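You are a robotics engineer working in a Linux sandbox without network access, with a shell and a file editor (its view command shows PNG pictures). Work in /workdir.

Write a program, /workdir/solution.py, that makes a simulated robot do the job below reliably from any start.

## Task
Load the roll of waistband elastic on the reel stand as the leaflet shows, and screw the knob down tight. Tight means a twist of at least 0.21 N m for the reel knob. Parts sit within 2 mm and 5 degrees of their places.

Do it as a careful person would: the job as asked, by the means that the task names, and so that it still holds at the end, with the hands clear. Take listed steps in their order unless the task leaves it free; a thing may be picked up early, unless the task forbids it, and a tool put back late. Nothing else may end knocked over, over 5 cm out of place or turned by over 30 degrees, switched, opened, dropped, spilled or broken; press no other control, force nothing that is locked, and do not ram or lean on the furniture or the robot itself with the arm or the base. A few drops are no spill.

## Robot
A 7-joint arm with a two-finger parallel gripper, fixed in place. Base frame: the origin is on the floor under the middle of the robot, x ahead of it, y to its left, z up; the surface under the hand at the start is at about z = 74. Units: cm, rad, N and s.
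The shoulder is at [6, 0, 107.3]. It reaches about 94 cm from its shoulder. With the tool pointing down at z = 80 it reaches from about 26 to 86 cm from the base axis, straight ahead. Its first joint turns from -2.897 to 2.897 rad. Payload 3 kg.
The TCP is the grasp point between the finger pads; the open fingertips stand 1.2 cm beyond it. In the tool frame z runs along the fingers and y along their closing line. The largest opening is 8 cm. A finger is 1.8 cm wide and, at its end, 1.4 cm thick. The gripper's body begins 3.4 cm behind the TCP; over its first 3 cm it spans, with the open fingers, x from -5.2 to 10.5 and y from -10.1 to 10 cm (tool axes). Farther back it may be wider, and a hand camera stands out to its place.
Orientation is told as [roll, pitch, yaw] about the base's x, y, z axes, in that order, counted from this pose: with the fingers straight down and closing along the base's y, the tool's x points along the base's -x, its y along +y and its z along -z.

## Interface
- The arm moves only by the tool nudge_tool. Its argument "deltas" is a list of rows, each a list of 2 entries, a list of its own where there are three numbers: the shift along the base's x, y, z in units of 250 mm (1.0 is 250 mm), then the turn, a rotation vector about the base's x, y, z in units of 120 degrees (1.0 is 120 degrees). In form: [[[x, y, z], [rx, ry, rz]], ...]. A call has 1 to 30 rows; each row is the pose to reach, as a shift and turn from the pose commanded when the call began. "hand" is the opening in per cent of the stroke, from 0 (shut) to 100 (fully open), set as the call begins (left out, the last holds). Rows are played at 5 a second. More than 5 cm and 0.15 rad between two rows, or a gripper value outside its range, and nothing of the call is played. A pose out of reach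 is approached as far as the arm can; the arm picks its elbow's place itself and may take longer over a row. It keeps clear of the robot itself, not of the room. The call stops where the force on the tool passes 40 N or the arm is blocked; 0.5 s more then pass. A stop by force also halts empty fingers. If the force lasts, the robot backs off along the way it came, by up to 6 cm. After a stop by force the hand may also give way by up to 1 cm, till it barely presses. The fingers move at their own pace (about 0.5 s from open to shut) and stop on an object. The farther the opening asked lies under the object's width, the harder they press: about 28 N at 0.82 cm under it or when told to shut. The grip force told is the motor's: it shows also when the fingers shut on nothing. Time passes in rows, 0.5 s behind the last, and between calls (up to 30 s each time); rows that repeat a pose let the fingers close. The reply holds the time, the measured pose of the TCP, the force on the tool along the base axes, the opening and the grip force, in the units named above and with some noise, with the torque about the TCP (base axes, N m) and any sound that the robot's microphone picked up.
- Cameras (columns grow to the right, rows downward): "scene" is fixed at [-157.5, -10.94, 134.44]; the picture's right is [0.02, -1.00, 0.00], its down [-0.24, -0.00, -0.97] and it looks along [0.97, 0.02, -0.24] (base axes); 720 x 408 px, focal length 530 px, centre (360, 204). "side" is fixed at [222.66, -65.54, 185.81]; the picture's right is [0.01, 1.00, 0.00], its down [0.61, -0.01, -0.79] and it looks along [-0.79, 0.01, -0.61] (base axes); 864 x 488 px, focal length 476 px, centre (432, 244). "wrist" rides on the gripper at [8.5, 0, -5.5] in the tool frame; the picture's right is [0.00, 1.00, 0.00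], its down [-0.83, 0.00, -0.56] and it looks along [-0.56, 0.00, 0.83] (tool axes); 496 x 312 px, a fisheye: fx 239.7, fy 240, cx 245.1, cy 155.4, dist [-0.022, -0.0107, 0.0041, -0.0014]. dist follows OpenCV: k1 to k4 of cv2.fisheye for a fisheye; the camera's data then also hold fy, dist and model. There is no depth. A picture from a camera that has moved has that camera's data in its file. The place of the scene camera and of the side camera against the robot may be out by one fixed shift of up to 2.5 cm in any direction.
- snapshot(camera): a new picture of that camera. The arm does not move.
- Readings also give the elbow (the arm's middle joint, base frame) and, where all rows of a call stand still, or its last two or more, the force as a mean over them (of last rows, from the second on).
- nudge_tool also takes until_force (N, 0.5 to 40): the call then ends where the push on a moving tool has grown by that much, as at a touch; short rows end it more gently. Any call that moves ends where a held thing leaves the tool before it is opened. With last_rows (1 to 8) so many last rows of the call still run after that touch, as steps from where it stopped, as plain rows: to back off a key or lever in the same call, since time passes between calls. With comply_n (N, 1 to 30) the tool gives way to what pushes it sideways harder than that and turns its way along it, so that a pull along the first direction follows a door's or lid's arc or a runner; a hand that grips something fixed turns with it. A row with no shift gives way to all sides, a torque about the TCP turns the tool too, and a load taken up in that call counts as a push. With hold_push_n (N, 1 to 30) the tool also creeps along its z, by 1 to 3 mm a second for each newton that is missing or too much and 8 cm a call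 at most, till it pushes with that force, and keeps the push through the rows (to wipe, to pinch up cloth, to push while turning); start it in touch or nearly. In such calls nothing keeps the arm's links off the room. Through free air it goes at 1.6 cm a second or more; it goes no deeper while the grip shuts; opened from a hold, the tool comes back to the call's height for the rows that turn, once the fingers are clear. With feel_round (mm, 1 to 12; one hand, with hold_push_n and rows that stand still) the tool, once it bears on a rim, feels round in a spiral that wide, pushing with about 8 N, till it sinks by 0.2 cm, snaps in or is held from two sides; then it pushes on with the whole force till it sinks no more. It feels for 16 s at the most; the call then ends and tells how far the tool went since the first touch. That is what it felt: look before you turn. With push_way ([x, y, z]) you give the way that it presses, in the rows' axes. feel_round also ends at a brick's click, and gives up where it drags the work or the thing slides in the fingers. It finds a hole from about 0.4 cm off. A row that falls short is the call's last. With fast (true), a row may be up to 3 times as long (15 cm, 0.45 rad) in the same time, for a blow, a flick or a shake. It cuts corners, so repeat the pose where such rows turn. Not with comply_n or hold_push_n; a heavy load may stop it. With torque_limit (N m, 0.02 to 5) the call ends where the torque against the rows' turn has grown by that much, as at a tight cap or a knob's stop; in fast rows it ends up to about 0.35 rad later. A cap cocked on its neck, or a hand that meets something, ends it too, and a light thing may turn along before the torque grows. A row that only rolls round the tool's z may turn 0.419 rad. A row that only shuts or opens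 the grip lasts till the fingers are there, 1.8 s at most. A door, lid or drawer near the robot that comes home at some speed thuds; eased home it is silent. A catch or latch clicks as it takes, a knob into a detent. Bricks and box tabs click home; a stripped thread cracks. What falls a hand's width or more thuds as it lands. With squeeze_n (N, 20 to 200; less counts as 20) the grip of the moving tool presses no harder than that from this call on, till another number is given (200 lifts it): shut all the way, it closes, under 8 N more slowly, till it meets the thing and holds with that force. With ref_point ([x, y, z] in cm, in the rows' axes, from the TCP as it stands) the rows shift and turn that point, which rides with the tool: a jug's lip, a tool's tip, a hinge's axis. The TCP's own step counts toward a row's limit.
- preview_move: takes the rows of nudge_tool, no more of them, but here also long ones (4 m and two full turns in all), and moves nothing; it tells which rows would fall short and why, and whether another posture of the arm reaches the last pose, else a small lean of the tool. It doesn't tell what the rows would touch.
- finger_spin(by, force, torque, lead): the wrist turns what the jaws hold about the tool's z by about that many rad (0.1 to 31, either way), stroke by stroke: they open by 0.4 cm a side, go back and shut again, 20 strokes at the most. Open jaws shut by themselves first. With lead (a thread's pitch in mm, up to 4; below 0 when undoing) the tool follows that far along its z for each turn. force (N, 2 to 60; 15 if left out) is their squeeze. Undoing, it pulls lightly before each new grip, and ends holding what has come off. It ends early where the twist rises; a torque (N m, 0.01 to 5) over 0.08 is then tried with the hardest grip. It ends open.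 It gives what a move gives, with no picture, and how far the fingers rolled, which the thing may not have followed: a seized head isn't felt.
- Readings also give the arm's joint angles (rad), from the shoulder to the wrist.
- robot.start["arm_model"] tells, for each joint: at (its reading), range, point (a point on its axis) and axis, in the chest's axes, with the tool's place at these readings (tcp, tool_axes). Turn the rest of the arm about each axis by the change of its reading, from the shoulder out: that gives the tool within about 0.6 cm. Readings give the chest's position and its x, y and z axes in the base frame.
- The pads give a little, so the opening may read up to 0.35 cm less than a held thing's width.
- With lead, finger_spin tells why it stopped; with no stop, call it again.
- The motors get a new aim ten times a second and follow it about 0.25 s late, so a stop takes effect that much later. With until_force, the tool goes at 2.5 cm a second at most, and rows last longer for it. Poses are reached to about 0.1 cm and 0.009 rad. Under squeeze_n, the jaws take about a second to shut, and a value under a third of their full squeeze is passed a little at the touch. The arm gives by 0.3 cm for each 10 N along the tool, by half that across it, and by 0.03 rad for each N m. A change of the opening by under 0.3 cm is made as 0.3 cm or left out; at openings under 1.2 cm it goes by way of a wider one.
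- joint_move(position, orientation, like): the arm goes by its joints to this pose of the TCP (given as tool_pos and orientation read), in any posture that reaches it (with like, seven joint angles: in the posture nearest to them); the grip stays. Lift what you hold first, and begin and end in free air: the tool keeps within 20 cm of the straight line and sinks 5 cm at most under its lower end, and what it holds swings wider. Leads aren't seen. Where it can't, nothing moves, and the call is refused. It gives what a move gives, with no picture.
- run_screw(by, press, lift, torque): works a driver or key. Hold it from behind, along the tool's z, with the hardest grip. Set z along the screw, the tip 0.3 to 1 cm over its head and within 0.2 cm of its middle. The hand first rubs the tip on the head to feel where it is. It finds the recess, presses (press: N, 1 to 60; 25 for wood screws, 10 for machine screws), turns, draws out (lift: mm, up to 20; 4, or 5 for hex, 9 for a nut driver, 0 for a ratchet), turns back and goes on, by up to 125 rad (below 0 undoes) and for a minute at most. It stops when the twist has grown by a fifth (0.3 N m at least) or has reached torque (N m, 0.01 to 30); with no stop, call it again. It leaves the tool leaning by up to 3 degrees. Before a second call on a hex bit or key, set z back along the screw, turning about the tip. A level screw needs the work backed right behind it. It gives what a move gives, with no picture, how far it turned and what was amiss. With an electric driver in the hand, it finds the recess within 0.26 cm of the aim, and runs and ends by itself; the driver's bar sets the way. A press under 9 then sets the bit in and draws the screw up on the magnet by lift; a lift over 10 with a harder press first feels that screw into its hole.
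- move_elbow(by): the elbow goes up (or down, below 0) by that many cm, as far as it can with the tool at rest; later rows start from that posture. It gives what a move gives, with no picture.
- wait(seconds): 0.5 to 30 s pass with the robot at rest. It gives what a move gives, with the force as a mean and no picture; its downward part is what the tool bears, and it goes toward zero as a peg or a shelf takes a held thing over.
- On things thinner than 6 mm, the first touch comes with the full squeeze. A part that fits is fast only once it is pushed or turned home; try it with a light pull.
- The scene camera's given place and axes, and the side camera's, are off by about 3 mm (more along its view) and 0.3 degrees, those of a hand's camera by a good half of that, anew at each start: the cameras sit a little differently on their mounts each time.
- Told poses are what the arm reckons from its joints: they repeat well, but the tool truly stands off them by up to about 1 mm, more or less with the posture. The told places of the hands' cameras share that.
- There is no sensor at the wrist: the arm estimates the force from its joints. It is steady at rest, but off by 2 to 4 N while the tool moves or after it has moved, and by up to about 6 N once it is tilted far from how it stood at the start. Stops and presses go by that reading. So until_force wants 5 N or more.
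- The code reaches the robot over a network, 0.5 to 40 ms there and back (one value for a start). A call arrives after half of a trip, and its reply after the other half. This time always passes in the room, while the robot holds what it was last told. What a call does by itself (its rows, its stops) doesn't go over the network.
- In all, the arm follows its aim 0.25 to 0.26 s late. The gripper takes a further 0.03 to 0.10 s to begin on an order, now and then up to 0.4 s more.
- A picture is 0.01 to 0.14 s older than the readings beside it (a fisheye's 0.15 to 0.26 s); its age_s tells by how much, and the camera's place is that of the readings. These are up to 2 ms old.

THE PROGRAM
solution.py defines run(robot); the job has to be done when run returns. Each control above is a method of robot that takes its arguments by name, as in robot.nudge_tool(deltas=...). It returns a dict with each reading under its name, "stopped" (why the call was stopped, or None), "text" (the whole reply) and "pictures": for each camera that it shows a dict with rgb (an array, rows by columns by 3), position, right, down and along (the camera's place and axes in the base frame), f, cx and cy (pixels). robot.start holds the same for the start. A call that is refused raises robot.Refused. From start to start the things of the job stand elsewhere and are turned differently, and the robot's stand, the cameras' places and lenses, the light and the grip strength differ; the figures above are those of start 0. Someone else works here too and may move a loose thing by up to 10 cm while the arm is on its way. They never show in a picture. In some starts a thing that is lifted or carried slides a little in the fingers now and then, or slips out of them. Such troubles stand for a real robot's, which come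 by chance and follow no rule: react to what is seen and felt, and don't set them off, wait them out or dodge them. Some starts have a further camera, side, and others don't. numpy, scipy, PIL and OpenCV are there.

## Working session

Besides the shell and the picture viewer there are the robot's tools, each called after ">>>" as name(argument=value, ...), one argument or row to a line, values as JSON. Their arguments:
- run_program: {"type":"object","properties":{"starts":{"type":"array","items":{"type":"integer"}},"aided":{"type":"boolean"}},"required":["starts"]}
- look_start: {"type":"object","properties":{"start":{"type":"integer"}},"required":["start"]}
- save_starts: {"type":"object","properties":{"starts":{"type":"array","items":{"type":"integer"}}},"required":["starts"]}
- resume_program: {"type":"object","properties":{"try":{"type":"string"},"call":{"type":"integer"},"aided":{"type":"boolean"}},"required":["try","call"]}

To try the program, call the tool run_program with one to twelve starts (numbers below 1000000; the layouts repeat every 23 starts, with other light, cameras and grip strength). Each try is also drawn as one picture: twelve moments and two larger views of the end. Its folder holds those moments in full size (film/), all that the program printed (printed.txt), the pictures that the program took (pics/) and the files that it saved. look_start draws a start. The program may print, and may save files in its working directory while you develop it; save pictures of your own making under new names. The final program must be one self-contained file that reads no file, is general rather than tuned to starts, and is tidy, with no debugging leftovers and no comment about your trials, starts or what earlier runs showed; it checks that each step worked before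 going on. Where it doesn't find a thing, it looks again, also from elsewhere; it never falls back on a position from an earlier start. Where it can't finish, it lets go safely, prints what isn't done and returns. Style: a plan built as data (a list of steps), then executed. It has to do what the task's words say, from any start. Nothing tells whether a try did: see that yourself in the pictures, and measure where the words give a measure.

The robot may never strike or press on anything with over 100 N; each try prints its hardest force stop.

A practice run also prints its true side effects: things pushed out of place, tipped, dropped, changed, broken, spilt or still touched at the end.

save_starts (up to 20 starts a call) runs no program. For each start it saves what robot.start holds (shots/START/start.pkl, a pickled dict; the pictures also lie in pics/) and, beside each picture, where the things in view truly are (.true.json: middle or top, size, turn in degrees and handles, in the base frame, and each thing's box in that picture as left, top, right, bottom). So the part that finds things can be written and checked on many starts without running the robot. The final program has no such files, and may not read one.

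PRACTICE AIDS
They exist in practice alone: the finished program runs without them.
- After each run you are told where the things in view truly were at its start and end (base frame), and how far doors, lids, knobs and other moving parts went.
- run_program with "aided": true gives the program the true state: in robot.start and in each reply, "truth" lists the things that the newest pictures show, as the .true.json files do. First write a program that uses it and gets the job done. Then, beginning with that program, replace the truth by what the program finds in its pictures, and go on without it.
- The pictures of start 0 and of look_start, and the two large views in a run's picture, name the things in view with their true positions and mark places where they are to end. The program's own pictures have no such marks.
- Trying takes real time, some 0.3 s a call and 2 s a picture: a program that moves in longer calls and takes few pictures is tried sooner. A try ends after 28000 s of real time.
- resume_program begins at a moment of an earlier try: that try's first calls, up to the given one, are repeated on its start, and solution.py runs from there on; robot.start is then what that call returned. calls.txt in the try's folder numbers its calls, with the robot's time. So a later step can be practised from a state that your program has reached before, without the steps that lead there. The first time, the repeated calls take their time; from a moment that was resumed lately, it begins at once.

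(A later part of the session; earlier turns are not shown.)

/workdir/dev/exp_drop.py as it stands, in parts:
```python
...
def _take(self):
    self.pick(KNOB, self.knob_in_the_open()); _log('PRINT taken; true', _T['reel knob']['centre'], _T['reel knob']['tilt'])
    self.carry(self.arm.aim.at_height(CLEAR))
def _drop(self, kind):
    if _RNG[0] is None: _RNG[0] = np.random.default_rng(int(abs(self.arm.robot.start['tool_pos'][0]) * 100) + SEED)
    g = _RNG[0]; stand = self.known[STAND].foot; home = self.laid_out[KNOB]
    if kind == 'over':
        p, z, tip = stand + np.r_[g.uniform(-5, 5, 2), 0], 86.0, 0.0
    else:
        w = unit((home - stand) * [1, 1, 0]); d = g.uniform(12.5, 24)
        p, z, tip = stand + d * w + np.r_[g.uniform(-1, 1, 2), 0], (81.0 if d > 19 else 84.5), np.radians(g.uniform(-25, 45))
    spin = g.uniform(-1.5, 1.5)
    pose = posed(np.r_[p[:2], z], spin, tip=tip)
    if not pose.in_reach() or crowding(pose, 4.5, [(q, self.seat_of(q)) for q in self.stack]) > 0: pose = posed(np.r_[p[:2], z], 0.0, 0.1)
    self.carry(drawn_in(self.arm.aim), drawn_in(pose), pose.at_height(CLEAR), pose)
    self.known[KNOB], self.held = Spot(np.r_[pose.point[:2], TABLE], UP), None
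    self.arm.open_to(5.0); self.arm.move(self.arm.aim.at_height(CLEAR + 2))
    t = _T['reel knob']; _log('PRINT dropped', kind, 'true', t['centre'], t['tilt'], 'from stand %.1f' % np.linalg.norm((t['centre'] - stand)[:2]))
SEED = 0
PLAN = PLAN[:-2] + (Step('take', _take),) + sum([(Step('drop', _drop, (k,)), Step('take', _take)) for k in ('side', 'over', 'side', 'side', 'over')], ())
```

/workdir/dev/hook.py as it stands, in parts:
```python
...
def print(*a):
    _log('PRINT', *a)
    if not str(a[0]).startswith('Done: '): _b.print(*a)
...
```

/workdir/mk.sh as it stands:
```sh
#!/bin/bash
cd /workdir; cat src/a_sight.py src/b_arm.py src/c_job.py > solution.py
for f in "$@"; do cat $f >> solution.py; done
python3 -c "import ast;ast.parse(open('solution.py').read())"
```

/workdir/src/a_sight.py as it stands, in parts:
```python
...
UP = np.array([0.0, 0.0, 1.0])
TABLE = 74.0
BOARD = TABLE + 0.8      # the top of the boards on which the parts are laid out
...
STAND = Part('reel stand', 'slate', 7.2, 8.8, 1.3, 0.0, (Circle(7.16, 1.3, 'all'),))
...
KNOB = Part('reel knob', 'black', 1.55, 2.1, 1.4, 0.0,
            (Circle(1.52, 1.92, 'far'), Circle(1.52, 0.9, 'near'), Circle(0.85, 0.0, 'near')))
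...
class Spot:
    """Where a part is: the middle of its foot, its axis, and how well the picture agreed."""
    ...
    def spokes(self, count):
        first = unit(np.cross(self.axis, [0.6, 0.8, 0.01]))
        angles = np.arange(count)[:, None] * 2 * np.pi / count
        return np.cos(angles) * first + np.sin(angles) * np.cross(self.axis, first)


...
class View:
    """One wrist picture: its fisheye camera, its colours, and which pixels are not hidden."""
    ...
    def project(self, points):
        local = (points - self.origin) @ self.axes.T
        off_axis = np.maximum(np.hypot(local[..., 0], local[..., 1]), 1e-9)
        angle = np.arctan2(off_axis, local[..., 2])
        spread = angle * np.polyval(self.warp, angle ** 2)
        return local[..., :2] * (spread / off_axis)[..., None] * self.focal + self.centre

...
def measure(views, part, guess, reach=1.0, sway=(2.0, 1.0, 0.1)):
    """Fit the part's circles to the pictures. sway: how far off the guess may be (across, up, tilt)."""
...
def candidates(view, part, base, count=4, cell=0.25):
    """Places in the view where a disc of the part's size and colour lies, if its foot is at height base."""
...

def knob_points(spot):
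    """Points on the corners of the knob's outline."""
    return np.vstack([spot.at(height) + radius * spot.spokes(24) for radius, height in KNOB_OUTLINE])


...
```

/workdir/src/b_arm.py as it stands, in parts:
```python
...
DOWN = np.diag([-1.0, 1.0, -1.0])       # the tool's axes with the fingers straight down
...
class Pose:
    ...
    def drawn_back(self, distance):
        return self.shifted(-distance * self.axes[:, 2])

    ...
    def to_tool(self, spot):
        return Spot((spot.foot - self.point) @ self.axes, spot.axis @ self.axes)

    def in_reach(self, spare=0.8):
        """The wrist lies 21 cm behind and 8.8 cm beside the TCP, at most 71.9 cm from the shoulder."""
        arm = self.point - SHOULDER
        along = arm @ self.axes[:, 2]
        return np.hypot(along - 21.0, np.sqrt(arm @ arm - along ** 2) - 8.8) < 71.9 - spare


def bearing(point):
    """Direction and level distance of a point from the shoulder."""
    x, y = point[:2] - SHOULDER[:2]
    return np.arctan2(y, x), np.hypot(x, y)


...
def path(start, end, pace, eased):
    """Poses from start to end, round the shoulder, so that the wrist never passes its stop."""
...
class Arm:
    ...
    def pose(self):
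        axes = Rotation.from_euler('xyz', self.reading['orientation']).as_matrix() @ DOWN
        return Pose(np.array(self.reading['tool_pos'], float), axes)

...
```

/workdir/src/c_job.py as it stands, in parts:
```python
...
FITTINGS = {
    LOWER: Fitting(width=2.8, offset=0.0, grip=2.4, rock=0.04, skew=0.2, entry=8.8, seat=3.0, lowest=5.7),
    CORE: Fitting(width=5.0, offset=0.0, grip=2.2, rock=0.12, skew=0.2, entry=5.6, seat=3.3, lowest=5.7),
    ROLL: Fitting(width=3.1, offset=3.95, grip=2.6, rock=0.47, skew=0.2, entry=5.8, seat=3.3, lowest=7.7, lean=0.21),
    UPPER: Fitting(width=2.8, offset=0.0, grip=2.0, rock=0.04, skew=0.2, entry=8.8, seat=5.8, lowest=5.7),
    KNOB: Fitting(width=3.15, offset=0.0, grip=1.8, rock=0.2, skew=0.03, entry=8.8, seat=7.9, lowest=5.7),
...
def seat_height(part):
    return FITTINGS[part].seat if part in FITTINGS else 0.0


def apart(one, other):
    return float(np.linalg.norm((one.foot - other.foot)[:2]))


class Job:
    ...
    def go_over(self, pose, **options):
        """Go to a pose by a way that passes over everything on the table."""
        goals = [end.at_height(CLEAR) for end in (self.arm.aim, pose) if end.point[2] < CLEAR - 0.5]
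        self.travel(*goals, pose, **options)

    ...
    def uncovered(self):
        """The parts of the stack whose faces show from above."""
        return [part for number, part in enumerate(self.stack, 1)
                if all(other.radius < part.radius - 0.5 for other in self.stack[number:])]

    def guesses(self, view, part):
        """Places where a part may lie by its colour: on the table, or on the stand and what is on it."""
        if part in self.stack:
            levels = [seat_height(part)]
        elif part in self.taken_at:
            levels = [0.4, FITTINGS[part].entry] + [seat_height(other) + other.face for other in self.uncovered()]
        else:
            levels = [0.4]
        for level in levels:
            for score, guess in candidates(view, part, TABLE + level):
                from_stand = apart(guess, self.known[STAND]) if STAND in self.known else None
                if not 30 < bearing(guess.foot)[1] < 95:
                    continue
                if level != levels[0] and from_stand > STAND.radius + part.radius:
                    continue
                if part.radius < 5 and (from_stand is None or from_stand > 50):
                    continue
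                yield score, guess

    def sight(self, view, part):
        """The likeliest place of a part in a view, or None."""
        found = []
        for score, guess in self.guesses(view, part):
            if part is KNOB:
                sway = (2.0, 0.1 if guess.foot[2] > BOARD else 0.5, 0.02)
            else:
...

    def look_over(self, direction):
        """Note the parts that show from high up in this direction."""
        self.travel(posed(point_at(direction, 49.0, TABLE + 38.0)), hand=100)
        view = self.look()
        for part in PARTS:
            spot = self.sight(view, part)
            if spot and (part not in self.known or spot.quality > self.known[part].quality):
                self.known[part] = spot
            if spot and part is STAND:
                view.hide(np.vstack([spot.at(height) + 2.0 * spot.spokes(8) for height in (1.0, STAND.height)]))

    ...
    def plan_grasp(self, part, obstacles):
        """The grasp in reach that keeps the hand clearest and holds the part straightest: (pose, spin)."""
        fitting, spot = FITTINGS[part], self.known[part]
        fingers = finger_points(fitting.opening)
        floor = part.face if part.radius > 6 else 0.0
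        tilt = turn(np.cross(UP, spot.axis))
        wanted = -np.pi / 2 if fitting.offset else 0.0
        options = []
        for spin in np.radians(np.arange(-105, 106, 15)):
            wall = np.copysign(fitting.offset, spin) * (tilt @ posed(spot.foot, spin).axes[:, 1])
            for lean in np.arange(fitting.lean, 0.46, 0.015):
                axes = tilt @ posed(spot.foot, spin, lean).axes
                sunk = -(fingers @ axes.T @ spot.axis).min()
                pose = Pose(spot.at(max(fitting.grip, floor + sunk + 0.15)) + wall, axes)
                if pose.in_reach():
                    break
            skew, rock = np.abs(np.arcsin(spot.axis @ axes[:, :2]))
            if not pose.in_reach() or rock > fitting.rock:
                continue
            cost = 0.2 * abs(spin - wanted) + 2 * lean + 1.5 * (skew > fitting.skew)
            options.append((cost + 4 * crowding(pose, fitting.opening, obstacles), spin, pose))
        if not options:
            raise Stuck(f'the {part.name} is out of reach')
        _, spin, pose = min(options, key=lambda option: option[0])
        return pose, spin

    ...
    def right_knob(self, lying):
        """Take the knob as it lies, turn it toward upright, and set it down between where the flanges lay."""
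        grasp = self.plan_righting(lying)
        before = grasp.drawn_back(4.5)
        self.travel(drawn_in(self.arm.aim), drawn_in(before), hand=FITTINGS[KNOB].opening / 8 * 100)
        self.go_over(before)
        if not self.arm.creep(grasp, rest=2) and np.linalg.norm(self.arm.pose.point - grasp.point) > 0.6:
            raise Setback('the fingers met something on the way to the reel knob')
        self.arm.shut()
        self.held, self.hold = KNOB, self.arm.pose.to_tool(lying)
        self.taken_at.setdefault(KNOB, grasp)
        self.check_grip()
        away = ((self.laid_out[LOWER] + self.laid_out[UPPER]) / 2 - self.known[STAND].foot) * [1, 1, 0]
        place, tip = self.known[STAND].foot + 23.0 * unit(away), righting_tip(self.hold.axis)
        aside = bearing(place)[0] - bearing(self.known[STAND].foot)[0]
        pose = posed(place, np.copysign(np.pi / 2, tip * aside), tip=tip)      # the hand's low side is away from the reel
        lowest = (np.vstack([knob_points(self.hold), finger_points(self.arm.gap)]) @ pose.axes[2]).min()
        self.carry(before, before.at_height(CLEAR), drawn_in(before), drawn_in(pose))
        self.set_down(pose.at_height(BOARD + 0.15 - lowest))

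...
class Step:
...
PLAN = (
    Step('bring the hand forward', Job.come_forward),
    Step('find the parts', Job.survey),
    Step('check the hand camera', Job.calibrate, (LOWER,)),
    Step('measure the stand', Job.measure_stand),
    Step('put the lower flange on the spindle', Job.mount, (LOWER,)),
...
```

```bash
cd /workdir && sed -n '/Done: put the upper/,$p' runs/032_start2001/log.txt | grep -B2 "arm was stopped" | cut -c1-330; echo; sed -n '/Done: put the upper/,$p' runs/032_start2001/log.txt | grep -B7 "no longer" | tail -18 | cut -c1-200;  grep "knob confirm 1" runs/032_start2001/log.txt | cut -c1-150
```

```text
239.1 travel<right_knob<knob_in_the_open 28 {'hand': 56.88} [2.89, 63.96, 86.78] [0.004, 0.7, 0.949] F [0.7, -0.2, -0.3] Mz 0.14 gap 4.6  
240.1 travel<go_over<right_knob 7 {} [2.68, 68.41, 86.78] [0.0, 0.695, 0.948] F [0.5, -0.6, 0.4] Mz 0.1 gap 4.6  {'out of reach, approached as far as the arm can': 'row 2 (row 2: the arm is stretched; short by 0.6 cm and 0.0 rad)'}
PRINT Trying again: the arm was stopped on its way.
--
301.2 travel<right_knob<knob_in_the_open 29 {'hand': 56.88} [4.38, 63.99, 86.84] [0.002, 0.612, 0.929] F [0.4, -1.6, 2.0] Mz 0.08 gap 4.6  
302.5 travel<go_over<right_knob 8 {} [4.21, 69.97, 86.78] [0.002, 0.612, 0.929] F [-1.4, -2.3, 0.3] Mz 0.18 gap 4.6  {'out of reach, approached as far as the arm can': 'row 3 (row 3: the arm is stretched; short by 0.5 cm and 0.0 rad)'}
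PRINT Trying again: the arm was stopped on its way.
--
327.8 travel<right_knob<knob_in_the_open 29 {'hand': 56.88} [4.35, 63.95, 86.87] [-0.006, 0.611, 0.923] F [-1.4, -1.6, -0.1] Mz 0.14 gap 4.6  
329.2 travel<go_over<right_knob 8 {} [4.22, 69.97, 86.79] [-0.003, 0.609, 0.924] F [-1.2, -1.3, 0.1] Mz 0.18 gap 4.6  {'out of reach, approached as far as the arm can': 'row 3 (row 3: the arm is stretched; short by 0.5 cm and 0.0 rad)'}
PRINT Trying again: the arm was stopped on its way.

--
   fit reel knob sight 1 [ 0.68 65.28 74.49] tilt [ 0.02 -0.08] q 0.46 moved [-0.09 -0.28  0.09] err [ 0.08 -0.72 -0.31]
   fit reel knob sight 1 [19.66 69.2  74.68] tilt [-0.24 -0.1 ] q 0.48 moved [-0.85 -0.86  0.28] err [19.06  3.2  -0.12]
   fit reel knob sight 1 [23.29 59.6  74.68] tilt [-0.1  -0.09] q 0.30 moved [-0.73 -0.21  0.28] err [22.69 -6.41 -0.12]
   fit reel knob sight 1 [17.65 61.84 74.22] tilt [0.02 0.1 ] q 0.24 moved [ 0.13  0.53 -0.18] err [17.05 -4.16 -0.58]
904.9 travel<pick<_take 6 {'hand': 56.88} [0.65, 65.29, 80.74] [-0.002, -0.004, 1.655] F [-0.9, 0.5, 0.6] Mz 0.17 gap 4.56  
snap 145 look<look<confirm
   fit reel knob confirm 1 [ 0.58 65.16 74.55] tilt [ 0.29 -0.26] q 0.34 moved [-0.1  -0.12  0.05] err [-0.01 -0.84 -0.25]
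PRINT Trying again: the reel knob is no longer where it was.
--
   fit reel knob sight 1 [ 0.61 65.27 74.79] tilt [ 0.03 -0.02] q 0.56 moved [-0.17 -0.27  0.39] err [ 0.01 -0.73 -0.01]
   fit reel knob sight 1 [20.11 69.47 74.36] tilt [ 0.16 -0.09] q 0.50 moved [-0.42 -0.57 -0.04] err [19.51  3.47 -0.44]
   fit reel knob sight 1 [24.33 59.46 74.19] tilt [0.01 0.09] q 0.41 moved [ 0.3  -0.33 -0.21] err [23.73 -6.54 -0.61]
   fit reel knob sight 1 [17.93 61.39 74.41] tilt [-0.13 -0.07] q 0.28 moved [0.15 0.6  0.01] err [17.33 -4.61 -0.39]
928.3 travel<pick<_take 5 {'hand': 56.88} [0.61, 65.31, 81.07] [-0.002, -0.004, 1.649] F [-1.9, 0.5, 1.3] Mz 0.0 gap 4.56  
snap 150 look<look<confirm
   fit reel knob confirm 1 [ 0.75 64.93 74.75] tilt [0.16 0.15] q 0.31 moved [ 0.14 -0.34 -0.05] err [ 0.16 -1.07 -0.05]
PRINT Trying again: the reel knob is no longer where it was.
   fit reel knob confirm 1 [47.07 63.15 74.85] tilt [-0.02  0.1 ] q 0.67 moved [-0.01 -0.04 -0.  ] err [ 0.07 -0.05  0.05]
   fit reel knob confirm 1 [47.07 63.15 74.85] tilt [-0.41 -0.25] q 0.65 moved [-0.02 -0.05  0.04] err [ 0.07 -0.05  0.05]
   fit reel knob confirm 1 [ 0.13 64.91 74.58] tilt [ 0.04 -0.21] q 0.32 moved [-0.1  -0.13  0.05] err [ 0.03 -0.9  -0.22]
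   fit reel knob confirm 1 [ 0.14 65.29 74.15] tilt [ 0.03 -0.06] q 0.35 moved [-0.02 -0.03  0.07] err [ 0.04 -0.51 -0.65]
   fit reel knob confirm 1 [ 0.12 65.05 74.45] tilt [0.03 0.05] q 0.37 moved [-0.11 -0.04  0.02] err [ 0.02 -0.74 -0.35]
   fit reel knob confirm 1 [ 0.22 65.15 74.53] tilt [-0.27 -0.18] q 0.36 moved [0.09 0.16 0.01] err [ 0.11 -0.65 -0.27]
   fit reel knob confirm 1 [ 0.27 65.02 74.69] tilt [ 0.13 -0.05] q 0.31 moved [ 0.02 -0.11 -0.01] err [ 0.17 -0.99 -0.11]
   fit reel knob confirm 1 [ 0.18 65.44 74.32] tilt [0.01 0.12] q 0.32 moved [-0.1   0.08  0.01] err [ 0.08 -0.56 -0.48]
   fit reel knob confirm 1 [ 0.11 66.1  74.82] tilt [-0.14 -0.14] q 0.64 moved [-0.02  0.03  0.01] err [0.01 0.1  0.02]
   fit reel knob confirm 1 [ 0.11 66.02 74.83] tilt [ 0.21 -0.16] q 0.56 moved [-0.02 -0.03 -0.04] err [0.01 0.02 0.03]
   fit reel knob confirm 1 [39.76 64.13 74.83] tilt [0.04 0.06] q 0.77 moved [ 0.06  0.08 -0.03] err [0.06 0.03 0.03]
   fit reel knob confirm 1 [39.68 64.17 74.78] tilt [ 0.26 -0.34] q 0.71 moved [-0.06  0.05 -0.01] err [-0.02  0.06 -0.02]
   fit reel knob confirm 1 [ 0.86 64.99 74.74] tilt [-0.09  0.02] q 0.29 moved [ 0.11 -0.18 -0.01] err [ 0.26 -1.01 -0.06]
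   fit reel knob confirm 1 [ 0.74 65.08 74.63] tilt [ 0.04 -0.11] q 0.32 moved [ 0.15 -0.19  0.04] err [ 0.14 -0.92 -0.17]
   fit reel knob confirm 1 [ 0.65 65.08 74.65] tilt [-0.05 -0.06] q 0.37 moved [-0.15 -0.14 -0.03] err [ 0.05 -0.92 -0.15]
   fit reel knob confirm 1 [ 0.72 65.11 74.57] tilt [0.3  0.28] q 0.30 moved [-0.07 -0.15 -0.05] err [ 0.12 -0.89 -0.23]
   fit reel knob confirm 1 [ 0.68 65.06 74.67] tilt [-0.15  0.16] q 0.31 moved [ 0.   -0.12 -0.07] err [ 0.08 -0.94 -0.13]
   fit reel knob confirm 1 [ 0.73 65.07 74.63] tilt [-0.12  0.07] q 0.31 moved [-0.02 -0.13 -0.01] err [ 0.12 -0.93 -0.17]
   fit reel knob confirm 1 [ 0.58 65.45 74.21] tilt [0.08 0.09] q 0.33 moved [-0.02  0.1   0.03] err [-0.02 -0.55 -0.59]
   fit reel knob confirm 1 [ 0.58 65.16 74.55] tilt [ 0.29 -0.26] q 0.34 moved [-0.1  -0.12  0.05] err [-0.01 -0.84 -0.25]
   fit reel knob confirm 1 [ 0.75 64.93 74.75] tilt [0.16 0.15] q 0.31 moved [ 0.14 -0.34 -0.05] err [ 0.16 -1.07 -0.05]
```

```bash
cd /workdir && cat > dev/ovl.py <<'E'
import sys,pickle,numpy as np,cv2,runpy
G=runpy.run_path('/workdir/dev/plain.py'); globals().update(G)
def load(f):
    d=pickle.load(open(f,'rb')); p=dict(d['pic']); ax=np.array([p['right'],p['down'],p['along']]); p['position']=p['position']+d['err']@ax
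    s=d['state']; R=Rotation.from_euler('xyz',s['orientation']).as_matrix()@DOWN
    return View(p,np.array(s['tool_pos']),R,s['finger_gap']),d
if __name__=='__main__':
    x,y,z=map(float,sys.argv[1].split(',')); tiles=[]
    for f in sys.argv[2:]:
        v,d=load(f); c=v.project(np.array([x,y,z+1])).astype(int); h=60
        im=cv2.copyMakeBorder(v.image.astype(np.uint8),h,h,h,h,0)[c[1]:c[1]+2*h,c[0]:c[0]+2*h]
        bl=cv2.copyMakeBorder((v.colours['black']*255).astype(np.uint8),h,h,h,h,0)[c[1]:c[1]+2*h,c[0]:c[0]+2*h]
        tiles.append(np.vstack([cv2.resize(im,None,fx=3,fy=3,interpolation=cv2.INTER_CUBIC),cv2.resize(np.dstack([bl]*3),None,fx=3,fy=3)]))
    cv2.imwrite('/workdir/dev/ovl.png',np.hstack(tiles)[...,::-1])
E
cat src/a_sight.py src/b_arm.py src/c_job.py > dev/plain.py; python3 dev/ovl.py 0.6,66,74.8 runs/032_start2001/snap_149.pkl runs/032_start2001/snap_150.pkl runs/032_start2001/snap_147.pkl
```

```text
(no output)
```

View /workdir/dev/ovl.png

```text
The path /workdir/dev/ovl.png does not exist. Please provide a valid path.
```

```bash
cd /workdir && ls -la dev/ovl.png
```

```text
ls: cannot access 'dev/ovl.png': No such file or directory
```

View /workdir/dev/ovl.png

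```text
The path /workdir/dev/ovl.png does not exist. Please provide a valid path.
```

```bash
cd /workdir && sed -i "s/globals().update(G)/globals().update({k:v for k,v in G.items() if not k.startswith('__')})/" dev/ovl.py && python3 dev/ovl.py 0.6,66,74.8 runs/032_start2001/snap_149.pkl runs/032_start2001/snap_150.pkl runs/032_start2001/snap_147.pkl; ls dev/ovl.png
```

```text
dev/ovl.png
```

View /workdir/dev/ovl.png

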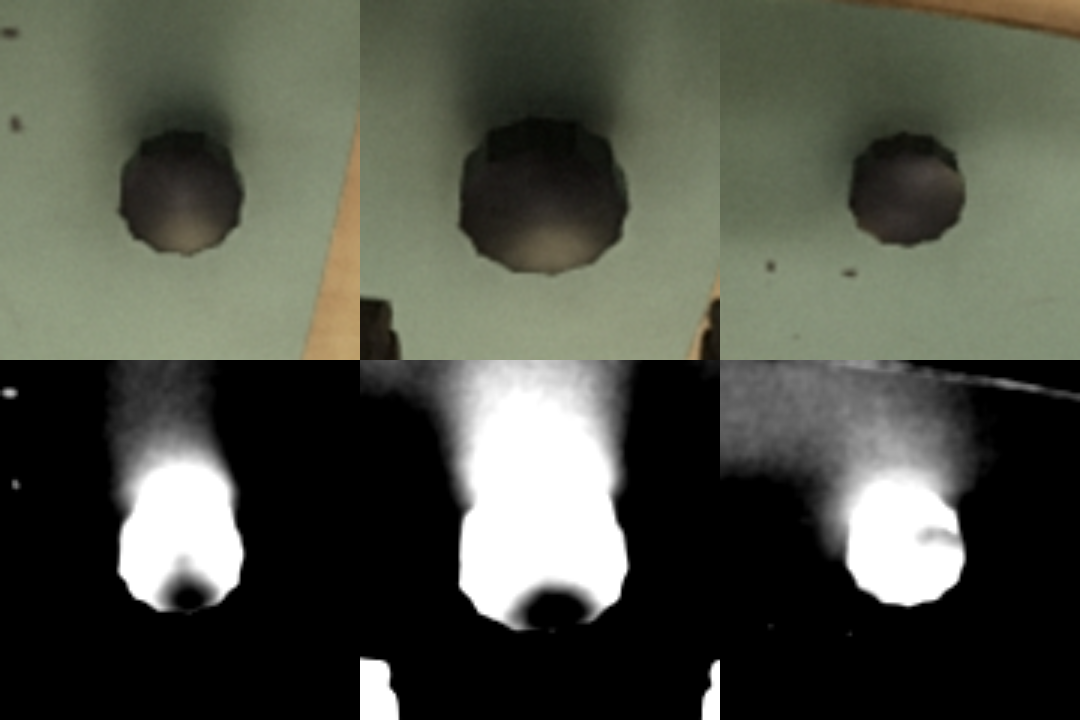

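```bash
cd /workdir && cat > dev/knobset.py <<'E'
# collects upright-knob views (close_look / confirm) with truth or the last multi-view fit
import glob,re,pickle,numpy as np,os
V=lambda s:np.array([float(x) for x in re.findall(r'-?\d+\.?\d*',s)])
S=[]
for f in sorted(glob.glob('/workdir/runs/0[123]*/log.txt')):
    d=os.path.dirname(f)
    if int(os.path.basename(d)[:3])<17: continue
    L=open(f).read().split('\n'); true=None; items=[]; 
    for i,l in enumerate(L):
        m=re.match(r'\s+TRUE reel knob (\[.*?\]) tilt (\d+).*?(\[.*?\])',l)
        if m: true=(V(m.group(1)),int(m.group(2)))
        m=re.match(r'snap (\d+) look<look<(close_look|confirm)',l)
        if m and any('fit reel knob' in x for x in L[i+1:i+2]):
            fn='%s/snap_%03d.pkl'%(d,int(m.group(1)))
            if not os.path.exists(fn): continue
            t=[x for x in (pickle.load(open(fn,'rb'))['truth'] or []) if x['name']=='reel knob']
            if t:
                if t[0]['tilt']==0: S.append((fn,m.group(2),np.array(t[0]['centre'])-[0,0,1.05],'true'))
            elif true is None:
                nxt=[x for x in L[i:i+22] if 'fit reel knob confirm 3' in x or 'no longer' in x or 'LYING' in x or 'knob_pose' in x]
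                if nxt and 'confirm 3' in nxt[0]: S.append((fn,m.group(2),V(re.search(r' 3 (\[.*?\])',nxt[0]).group(1)),'fit'))
pickle.dump(S,open('/workdir/dev/knobset.pkl','wb'))
from collections import Counter; print(Counter((s[1],s[3]) for s in S))
E
python3 dev/knobset.py; nproc
cat > dev/knobev.py <<'E'
import sys; sys.path.insert(0,'/workdir/dev')
from ovl import *
from multiprocessing import Pool
import importlib
S=pickle.load(open('/workdir/dev/knobset.pkl','rb'))
def one(s):
    fn,kind,foot,_=s; v,d=load(fn)
    if kind=='close_look':
        c=[(sc,g) for sc,g in candidates(v,KNOB,TABLE+0.4 if foot[2]<76 else foot[2]) if np.linalg.norm((g.foot-foot)[:2])<3]
        if not c or np.linalg.norm((np.array(d['state']['tool_pos'])-foot)[:2])>6: return None
        m=measure([v],KNOB,c[0][1],1.2,(2.0,0.5,0.02)); g=c[0][1]
    else:
        g=Spot(foot+[0.08,-0.08,0.05],UP); m=measure([v],KNOB,g,0.4,(0.3,0.1,0.02))
    t=measure([v],KNOB,Spot(foot,UP),0.3,(0.3,0.1,0.02))
    return fn[14:-4],kind,np.linalg.norm((m.foot-foot)[:2]),m.foot[2]-foot[2],m.quality,t.quality,np.linalg.norm((g.foot-foot)[:2])
with Pool(4) as p: R=[r for r in p.map(one,S) if r]
for kind in('close_look','confirm'):
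    r=[x for x in R if x[1]==kind]; a=np.array([x[2:] for x in r])
    print(kind,len(r),'xy',np.percentile(a[:,0],[50,90,100]).round(2),'|z|',np.percentile(abs(a[:,1]),[50,90,100]).round(2),'q',np.percentile(a[:,2],[0,5,10,50]).round(2),'bad',(a[:,0]>0.35).sum())
    for x in sorted(r,key=lambda x:-x[2])[:int(sys.argv[1])]: print('  ',x[0],np.round(x[2:],2))
E
time python3 dev/knobev.py 8
```

```text
Counter({('confirm', 'true'): 117, ('close_look', 'true'): 113, ('confirm', 'fit'): 64, ('close_look', 'fit'): 34})
2
close_look 145 xy [0.1  0.78 1.3 ] |z| [0.05 0.19 1.48] q [0.32 0.43 0.46 0.78] bad 30
   032_start2011/snap_045 [ 1.3  -1.48  0.77  0.7   0.4 ]
   032_start2002/snap_080 [ 1.26 -1.37  0.62  0.7   0.27]
   032_start2005/snap_080 [ 1.13 -1.17  0.61  0.67  0.48]
   032_start2001/snap_062 [0.92 0.02 0.38 0.69 0.39]
   032_start2001/snap_090 [ 0.92 -0.02  0.49  0.69  0.48]
   032_start2001/snap_067 [ 0.89 -0.05  0.41  0.7   0.4 ]
   032_start2001/snap_088 [ 0.89 -0.05  0.47  0.71  0.4 ]
   032_start2001/snap_110 [0.87 0.19 0.32 0.69 0.5 ]
confirm 181 xy [0.07 0.15 0.23] |z| [0.05 0.11 0.17] q [0.52 0.58 0.63 0.68] bad 0
   032_start2005/snap_060 [0.23 0.11 0.54 0.52 0.11]
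   032_start2008/snap_062 [0.22 0.09 0.66 0.66 0.11]
   032_start2011/snap_052 [0.21 0.05 0.76 0.75 0.11]
   032_start2011/snap_053 [0.2  0.05 0.68 0.69 0.11]
   032_start2005/snap_044 [0.19 0.13 0.64 0.65 0.11]
   032_start2005/snap_079 [0.19 0.12 0.58 0.57 0.11]
   032_start2005/snap_065 [0.18 0.13 0.81 0.81 0.11]
   032_start2005/snap_059 [0.17 0.1  0.73 0.73 0.11]
real	0m26.293s
user	0m49.337s
sys	0m1.870s
```

```bash
cd /workdir && for variant in "[(0,1.2),(0,0.6)]" "[(0,1.2),(0.5,0.4)]" "[(0,0.6),(0.5,0.4),(0,1.2)]"; do echo "== $variant"; sed "s/m=measure(\[v\],KNOB,c\[0\]\[1\],1.2,(2.0,0.5,0.02)); g=c\[0\]\[1\]/g=c[0][1]; aw=unit((g.foot-v.origin)*[1,1,0]); m=max((measure([v],KNOB,Spot(g.foot+b*aw,UP),r,(2.0,0.5 if foot[2]<76 else 0.1,0.02)) for b,r in $variant),key=lambda s:s.quality)/; s/^for kind in('close_look','confirm')/for kind in('close_look',)/; s/^def one(s):/def one(s):\n    if s[1]=='confirm': return None/" dev/knobev.py > dev/knobev2.py; python3 dev/knobev2.py 5; done
```

```text
== [(0,1.2),(0,0.6)]
close_look 145 xy [0.1  0.75 0.92] |z| [0.05 0.18 0.67] q [0.36 0.44 0.46 0.78] bad 27
   032_start2001/snap_090 [ 0.92 -0.02  0.5   0.69  0.48]
   032_start2001/snap_062 [0.92 0.02 0.38 0.69 0.39]
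   032_start2001/snap_072 [0.91 0.24 0.47 0.67 0.52]
   032_start2001/snap_067 [ 0.89 -0.03  0.41  0.7   0.4 ]
   032_start2001/snap_088 [ 0.89 -0.05  0.47  0.71  0.4 ]
== [(0,1.2),(0.5,0.4)]
close_look 145 xy [0.08 0.16 0.24] |z| [0.05 0.13 0.21] q [0.65 0.68 0.7  0.78] bad 0
   032_start2011/snap_051 [0.24 0.03 0.81 0.81 0.25]
   032_start2011/snap_048 [0.23 0.07 0.81 0.81 0.22]
   029_start2014/snap_038 [ 0.23 -0.11  0.83  0.82  0.09]
   032_start2011/snap_036 [0.21 0.11 0.96 0.96 0.1 ]
   032_start2002/snap_061 [0.2  0.03 0.97 0.97 0.33]
== [(0,0.6),(0.5,0.4),(0,1.2)]
close_look 145 xy [0.08 0.16 0.24] |z| [0.05 0.13 0.21] q [0.65 0.68 0.7  0.78] bad 0
   032_start2011/snap_051 [0.24 0.03 0.81 0.81 0.25]
   032_start2011/snap_048 [0.23 0.07 0.81 0.81 0.22]
   029_start2014/snap_038 [ 0.23 -0.11  0.83  0.82  0.09]
   032_start2011/snap_036 [0.21 0.11 0.96 0.96 0.1 ]
   032_start2002/snap_061 [0.2  0.03 0.97 0.97 0.33]
```

```bash
cd /workdir && python3 - <<'E'
p='src/c_job.py'; s=open(p).read()
old=s[s.index("    def guesses(self, view, part):"):s.index("    def look_over(self, direction):")]
new='''    def guesses(self, view, part):
        """Places where a part may lie by its colour: on the table, or on the stand and what is on it."""
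        if part in self.stack:
            zones = [(seat_height(part), 0.0, np.inf)]       # its level, and its least and most distance from the stand
        else:
            zones = [(0.4, STAND.radius + 0.5, 50.0 if part.radius < 5 else np.inf)]
        if part in self.taken_at and part not in self.stack:
            zones += [(FITTINGS[part].entry, 0.0, part.radius + 1.0)]
            zones += [(seat_height(other) + other.face, 0.0, STAND.radius + part.radius) for other in self.uncovered()]
        for level, least, most in zones:
            for score, guess in candidates(view, part, TABLE + level):
                fits = least <= apart(guess, self.known[STAND]) < most if STAND in self.known else most == np.inf
                if fits and 30 < bearing(guess.foot)[1] < 95:
                    yield score, guess

    def sight(self, view, part):
        """The likeliest place of a part in a view, or None."""
        found = []
        for score, guess in self.guesses(view, part):
            spot = measure_guess(view, part, guess)
            if spot.quality > (0.7 if part is not KNOB else 0.3 if part in self.taken_at else 0.6):
                found.append(replace(spot, quality=spot.quality * score))
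        return max(found, key=lambda spot: spot.quality, default=None)

'''
s=s.replace(old,new)
open(p,'w').write(s)
p='src/a_sight.py'; s=open(p).read()
s=s.replace('''def knob_points(spot):''','''def measure_guess(view, part, guess):
    """Fit a part from a rough guess. Shadows and glints draw the guess off the black knob, so search round it."""
    if part is not KNOB:
        near = np.linalg.norm(view.origin - guess.foot) < 30
        return measure([view], part, guess, 1.2, (2.0, 1.0, 0.1) if near else (2.0, 0.5, 0.02))
    sway = (2.0, 0.1 if guess.foot[2] > BOARD else 0.5, 0.02)
    starts = [(guess, 1.2)] + [(Spot(guess.foot + 0.5 * way, UP), 0.4) for way in guess.spokes(5)]
    return max((measure([view], part, *start, sway) for start in starts), key=lambda spot: spot.quality)


def knob_points(spot):''')
open(p,'w').write(s)
E
cat src/a_sight.py src/b_arm.py src/c_job.py > dev/plain.py
cat > dev/knobev3.py <<'E'
import sys; sys.path.insert(0,'/workdir/dev')
from ovl import *
from multiprocessing import Pool
import re,os
S=[s for s in pickle.load(open('/workdir/dev/knobset.pkl','rb')) if s[1]=='close_look' and s[2][2]<76]
def one(s):
    fn,kind,foot,_=s; v,d=load(fn)
    st=re.findall(r'fit upper flange track_stand 1 \[(.*?)\]',open(os.path.dirname(fn)+'/log.txt').read()) or re.findall(r'track_stand 1 \[(.*?)\]',open(os.path.dirname(fn)+'/log.txt').read())
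    if not st: return []
    st=np.array(st[-1].split(),float); out=[]
    for sc,g in candidates(v,KNOB,TABLE+0.4):
        ds=np.linalg.norm((g.foot-st)[:2])
        if not 7.7<ds<50: continue
        m=measure_guess(v,KNOB,g); out.append((fn[14:-4],np.linalg.norm((g.foot-foot)[:2])<2,np.linalg.norm((m.foot-foot)[:2]),m.quality,sc,ds))
    return out
with Pool(2) as p: R=sum(p.map(one,S),[])
T=np.array([r[2:] for r in R if r[1]]); F=[r for r in R if not r[1]]
print('true',len(T),'xy',np.percentile(T[:,0],[50,90,100]).round(2),'q',np.percentile(T[:,1],[0,5,50]).round(2),'score',np.percentile(T[:,2],[0,5,50]).round(2))
print('false',len(F))
for r in sorted(F,key=lambda r:-r[3]*r[4])[:6]+sorted(F,key=lambda r:-r[3])[:6]: print(r[0],np.round(r[2:],2))
E
time python3 dev/knobev3.py
```

```text
true 142 xy [0.08 0.16 0.24] q [0.65 0.69 0.79] score [0.64 0.81 0.89]
false 46
022_start1011/snap_044 [29.24  0.49  0.49 22.6 ]
024_start1021/snap_037 [25.9   0.51  0.42 29.27]
029_start1021/snap_035 [25.72  0.48  0.41 29.12]
017_start1004/snap_037 [26.32  0.46  0.35 28.  ]
024_start1027/snap_037 [25.16  0.4   0.34 28.17]
022_start1015/snap_042 [15.98  0.35  0.38  7.84]
024_start1021/snap_037 [25.9   0.51  0.42 29.27]
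022_start1011/snap_044 [29.24  0.49  0.49 22.6 ]
017_start1004/snap_037 [24.31  0.49  0.27 27.29]
029_start1021/snap_035 [25.72  0.48  0.41 29.12]
017_start1004/snap_037 [26.32  0.46  0.35 28.  ]
024_start1027/snap_037 [25.16  0.4   0.34 28.17]
real	0m52.934s
user	1m42.147s
sys	0m0.870s
```

```bash
cd /workdir && python3 - <<'E'
p='src/c_job.py'; s=open(p).read()
s=s.replace('''                if pose.in_reach():
                    axis = pose.to_tool(lying).axis''','''                if pose.in_reach() and pose.drawn_back(4.5).in_reach():
                    axis = pose.to_tool(lying).axis''')
s=s.replace("        self.go_over(before)\n","        self.go_over(before, until_force=12)\n")
open(p,'w').write(s)
p='dev/exp_drop.py'; s=open(p).read()
s=s.replace("def _drop(self, kind):\n","def _drop(self, kind):\n    _take(self)\n")
s=s.replace("SEED = 0","SEED = 1").replace("""PLAN[:-2] + (Step('take', _take),) + sum([(Step('drop', _drop, (k,)), Step('take', _take)) for k in ('side', 'over', 'side', 'side', 'over')], ())""","""PLAN[:-2] + tuple(Step('drop', _drop, (k,)) for k in ('side', 'over', 'side', 'side')) + PLAN[-2:]""")
open(p,'w').write(s)
E
./mk.sh dev/hook.py dev/exp_drop.py
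```

```text
(no output)
```

>>> run_program(
  starts=[2001,2003,2004,2009,2010,2013],
  aided=true,
)

```text
start 2001: the program ran to its end; ended at 643 s after 300 calls; force stops 1, the hardest at 40 N; side effects: reel knob on the floor; picture: runs/033_start2001/film.png
truly, at the start (base frame, cm): reel stand middle [23.8, 65.2, 78.4], turned -11.0 degrees; lower flange middle [-2.0, 56.4, 76.1], turned -128.0 degrees; reel core middle [38.5, 61.3, 76.0], turned 166.0 degrees; elastic roll middle [40.8, 73.5, 76.0], turned -87.0 degrees; upper flange middle [4.5, 75.5, 75.8], turned 0.0 degrees; reel knob middle [47.0, 63.2, 75.8], turned -144.0 degrees; flange board middle [4.5, 67.5, 74.4], turned 0.0 degrees
truly, at the end (base frame, cm): reel stand middle [23.2, 58.0, 78.4], turned 1.0 degrees; lower flange middle [23.1, 58.0, 78.3], turned -153.0 degrees; reel core middle [23.1, 58.0, 78.5], turned 176.0 degrees; elastic roll middle [23.2, 58.0, 78.5], turned -78.0 degrees; upper flange middle [23.1, 58.0, 80.8], turned -22.0 degrees; reel knob middle [-75.0, 140.7, 1.0], turned 117.0 degrees; flange board middle [4.5, 67.5, 74.4], turned 0.0 degrees; elastic board middle [44.8, 67.7, 74.4], turned 5.0 degrees
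Trying again: the reel knob is not in the jaws.
Trying again: the arm was stopped on its way.
Stopped: the reel knob is out of reach. Not done: screw the knob down tight; take the hand clear and check the reel.

start 2003: the program ran to its end; ended at 1117 s after 512 calls; force stops 1, the hardest at 40 N; side effects: none; picture: runs/033_start2003/film.png
truly, at the start (base frame, cm): reel stand middle [63.9, -25.1, 78.4], turned -94.0 degrees; lower flange middle [59.5, -4.5, 76.1], turned -90.0 degrees; reel core middle [58.5, -41.0, 76.0], turned -90.0 degrees; elastic roll middle [73.0, -54.1, 75.9], turned 166.0 degrees; upper flange middle [75.5, -4.5, 75.8], turned -90.0 degrees; reel knob middle [60.4, -48.5, 75.8], turned 8.0 degrees
truly, at the end (base frame, cm): reel stand middle [63.9, -25.1, 78.4], turned -94.0 degrees; lower flange middle [63.9, -25.1, 78.3], turned -110.0 degrees; reel core middle [63.9, -25.1, 78.5], turned -77.0 degrees; elastic roll middle [63.9, -25.1, 78.5], turned 175.0 degrees; upper flange middle [63.9, -25.2, 80.8], turned -109.0 degrees; reel knob middle [51.2, -44.3, 75.0], turned -105.0 degrees; elastic board middle [66.0, -44.5, 74.4], turned -90.0 degrees
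Trying again: the reel core is not in the jaws.
Trying again: the reel core is not in the jaws.
Trying again: the reel core is not in the jaws.
Trying again: the reel knob is not in the jaws.
Trying again: the reel knob is no longer where it was.
Trying again: the reel knob is not in the jaws.
Trying again: the fingers met something on the way to the reel knob.
Trying again: the reel knob is not in the jaws.
Trying again: the reel knob is no longer where it was.
Trying again: the reel knob is not in the jaws.
Trying again: the reel knob is not in the jaws.
Trying again: the reel knob is not in the jaws.
Trying again: the fingers met something on the way to the reel knob.
Trying again: the fingers met something on the way to the reel knob.
Trying again: the fingers met something on the way to the reel knob.
Trying again: the fingers met something on the way to the reel knob.
Trying again: the fingers met something on the way to the reel knob.
Trying again: the fingers met something on the way to the reel knob.
Trying again: the fingers met something on the way to the reel knob.
Trying again: the fingers met something on the way to the reel knob.
Stopped: too many setbacks. Not done: drop; screw the knob down tight; take the hand clear and check the reel.

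start 2004: the program ran to its end; ended at 452 s after 223 calls; force stops 0; side effects: none; picture: runs/033_start2004/film.png
truly, at the start (base frame, cm): reel stand middle [58.6, -23.5, 78.4], turned -97.0 degrees; lower flange middle [52.5, 3.9, 76.1], turned -94.0 degrees; reel core middle [54.8, -38.4, 76.0], turned 67.0 degrees; elastic roll middle [66.1, -51.3, 76.0], turned -72.0 degrees; upper flange middle [70.5, -4.5, 75.8], turned -90.0 degrees; reel knob middle [53.0, -46.8, 75.8], turned -93.0 degrees; elastic board middle [60.5, -44.0, 74.4], turned -93.0 degrees
truly, at the end (base frame, cm): reel stand middle [58.6, -23.5, 78.4], turned -97.0 degrees; lower flange middle [58.6, -23.5, 78.3], turned -128.0 degrees; reel core middle [58.5, -23.5, 78.5], turned 82.0 degrees; elastic roll middle [58.5, -23.5, 78.5], turned -56.0 degrees; upper flange middle [58.6, -23.5, 80.8], turned -110.0 degrees; reel knob middle [89.1, 36.9, 75.6], turned -142.0 degrees; flange board middle [62.5, -4.5, 74.4], turned -90.0 degrees; elastic board middle [60.5, -44.1, 74.4], turned -93.0 degrees; leaflet middle [90.1, -37.3, 87.3], turned -90.0 degrees
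Trying again: the lower flange is not in the jaws.
Trying again: the reel knob is not in the jaws.
Trying again: the reel knob is not in the jaws.
Trying again: the reel knob is not in the jaws.
Trying again: the fingers met something on the way to the reel knob.
Stopped: the reel knob is out of reach. Not done: drop; drop; screw the knob down tight; take the hand clear and check the reel.

start 2009: the program ran to its end; ended at 766 s after 290 calls; force stops 0; side effects: none; picture: runs/033_start2009/film.png
truly, at the start (base frame, cm): reel stand middle [62.8, -34.9, 78.4], turned -82.0 degrees; lower flange middle [54.5, -14.5, 76.1], turned -90.0 degrees; reel core middle [53.3, -51.4, 76.0], turned -92.0 degrees; elastic roll middle [64.0, -62.4, 76.0], turned -162.0 degrees; upper flange middle [70.5, -14.5, 75.8], turned -90.0 degrees; reel knob middle [53.1, -59.4, 75.8], turned -92.0 degrees
truly, at the end (base frame, cm): reel stand middle [62.7, -34.9, 78.4], turned -83.0 degrees; lower flange middle [62.7, -34.9, 78.3], turned -106.0 degrees; reel core middle [62.7, -34.8, 78.5], turned -77.0 degrees; elastic roll middle [62.7, -34.8, 78.5], turned -147.0 degrees; upper flange middle [62.7, -34.9, 80.8], turned -110.0 degrees; reel knob middle [62.7, -34.9, 82.9], turned 160.0 degrees; flange board middle [62.5, -14.5, 74.4], turned -90.0 degrees; elastic board middle [60.7, -55.1, 74.4], turned -92.0 degrees; leaflet middle [89.5, -34.5, 87.3], turned -90.0 degrees

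start 2010: the program ran to its end; ended at 849 s after 321 calls; force stops 0; side effects: none; picture: runs/033_start2010/film.png
truly, at the start (base frame, cm): reel stand middle [24.0, 61.3, 78.4], turned -168.0 degrees; lower flange middle [-2.2, 56.2, 76.1], turned 68.0 degrees; reel core middle [40.8, 60.4, 76.0], turned -4.0 degrees; elastic roll middle [53.1, 73.3, 76.0], turned -6.0 degrees; upper flange middle [4.5, 75.5, 75.8], turned 0.0 degrees; reel knob middle [40.7, 68.2, 75.8], turned -10.0 degrees
truly, at the end (base frame, cm): reel stand middle [24.1, 61.2, 78.4], turned -170.0 degrees; lower flange middle [24.1, 61.3, 78.3], turned 41.0 degrees; reel core middle [24.0, 61.3, 78.5], turned 2.0 degrees; elastic roll middle [24.0, 61.3, 78.5], turned 9.0 degrees; upper flange middle [24.1, 61.3, 80.8], turned -20.0 degrees; reel knob middle [24.1, 61.2, 82.9], turned 36.0 degrees; flange board middle [4.5, 67.5, 74.4], turned 0.0 degrees; elastic board middle [44.8, 67.7, 74.4], turned -4.0 degrees
Trying again: the reel core is not in the jaws.
Trying again: the reel knob is not in the jaws.
Trying again: the reel knob is not in the jaws.

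start 2013: the program ran to its end; ended at 880 s after 358 calls; force stops 0; side effects: none; picture: runs/033_start2013/film.png
truly, at the start (base frame, cm): reel stand middle [62.5, -28.5, 78.4], turned -83.0 degrees; lower flange middle [53.1, -1.4, 76.1], turned -80.0 degrees; reel core middle [53.2, -43.1, 76.0], turned 79.0 degrees; elastic roll middle [68.4, -57.3, 76.0], turned 97.0 degrees; upper flange middle [70.5, -9.5, 75.8], turned -90.0 degrees; reel knob middle [56.7, -53.3, 75.8], turned -54.0 degrees; flange board middle [62.5, -9.5, 74.4], turned -90.0 degrees
truly, at the end (base frame, cm): reel stand middle [62.5, -28.5, 78.4], turned -83.0 degrees; lower flange middle [62.5, -28.5, 78.3], turned -98.0 degrees; reel core middle [62.4, -28.5, 78.5], turned 98.0 degrees; elastic roll middle [62.4, -28.5, 78.5], turned 113.0 degrees; upper flange middle [62.4, -28.5, 80.8], turned -109.0 degrees; reel knob middle [62.5, -28.5, 82.9], turned -148.0 degrees; flange board middle [62.5, -9.5, 74.4], turned -90.0 degrees; elastic board middle [61.0, -49.5, 74.4], turned -90.0 degrees; leaflet middle [89.5, -29.5, 87.3], turned -90.0 degrees
Trying again: the lower flange is not in the jaws.
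Trying again: the upper flange is no longer where it was.
Trying again: the reel knob is not in the jaws.
Trying again: the reel knob is not in the jaws.
Trying again: the reel knob is not in the jaws.
Trying again: the reel knob is not in the jaws.
Trying again: the fingers met something on the way to the reel knob.
```

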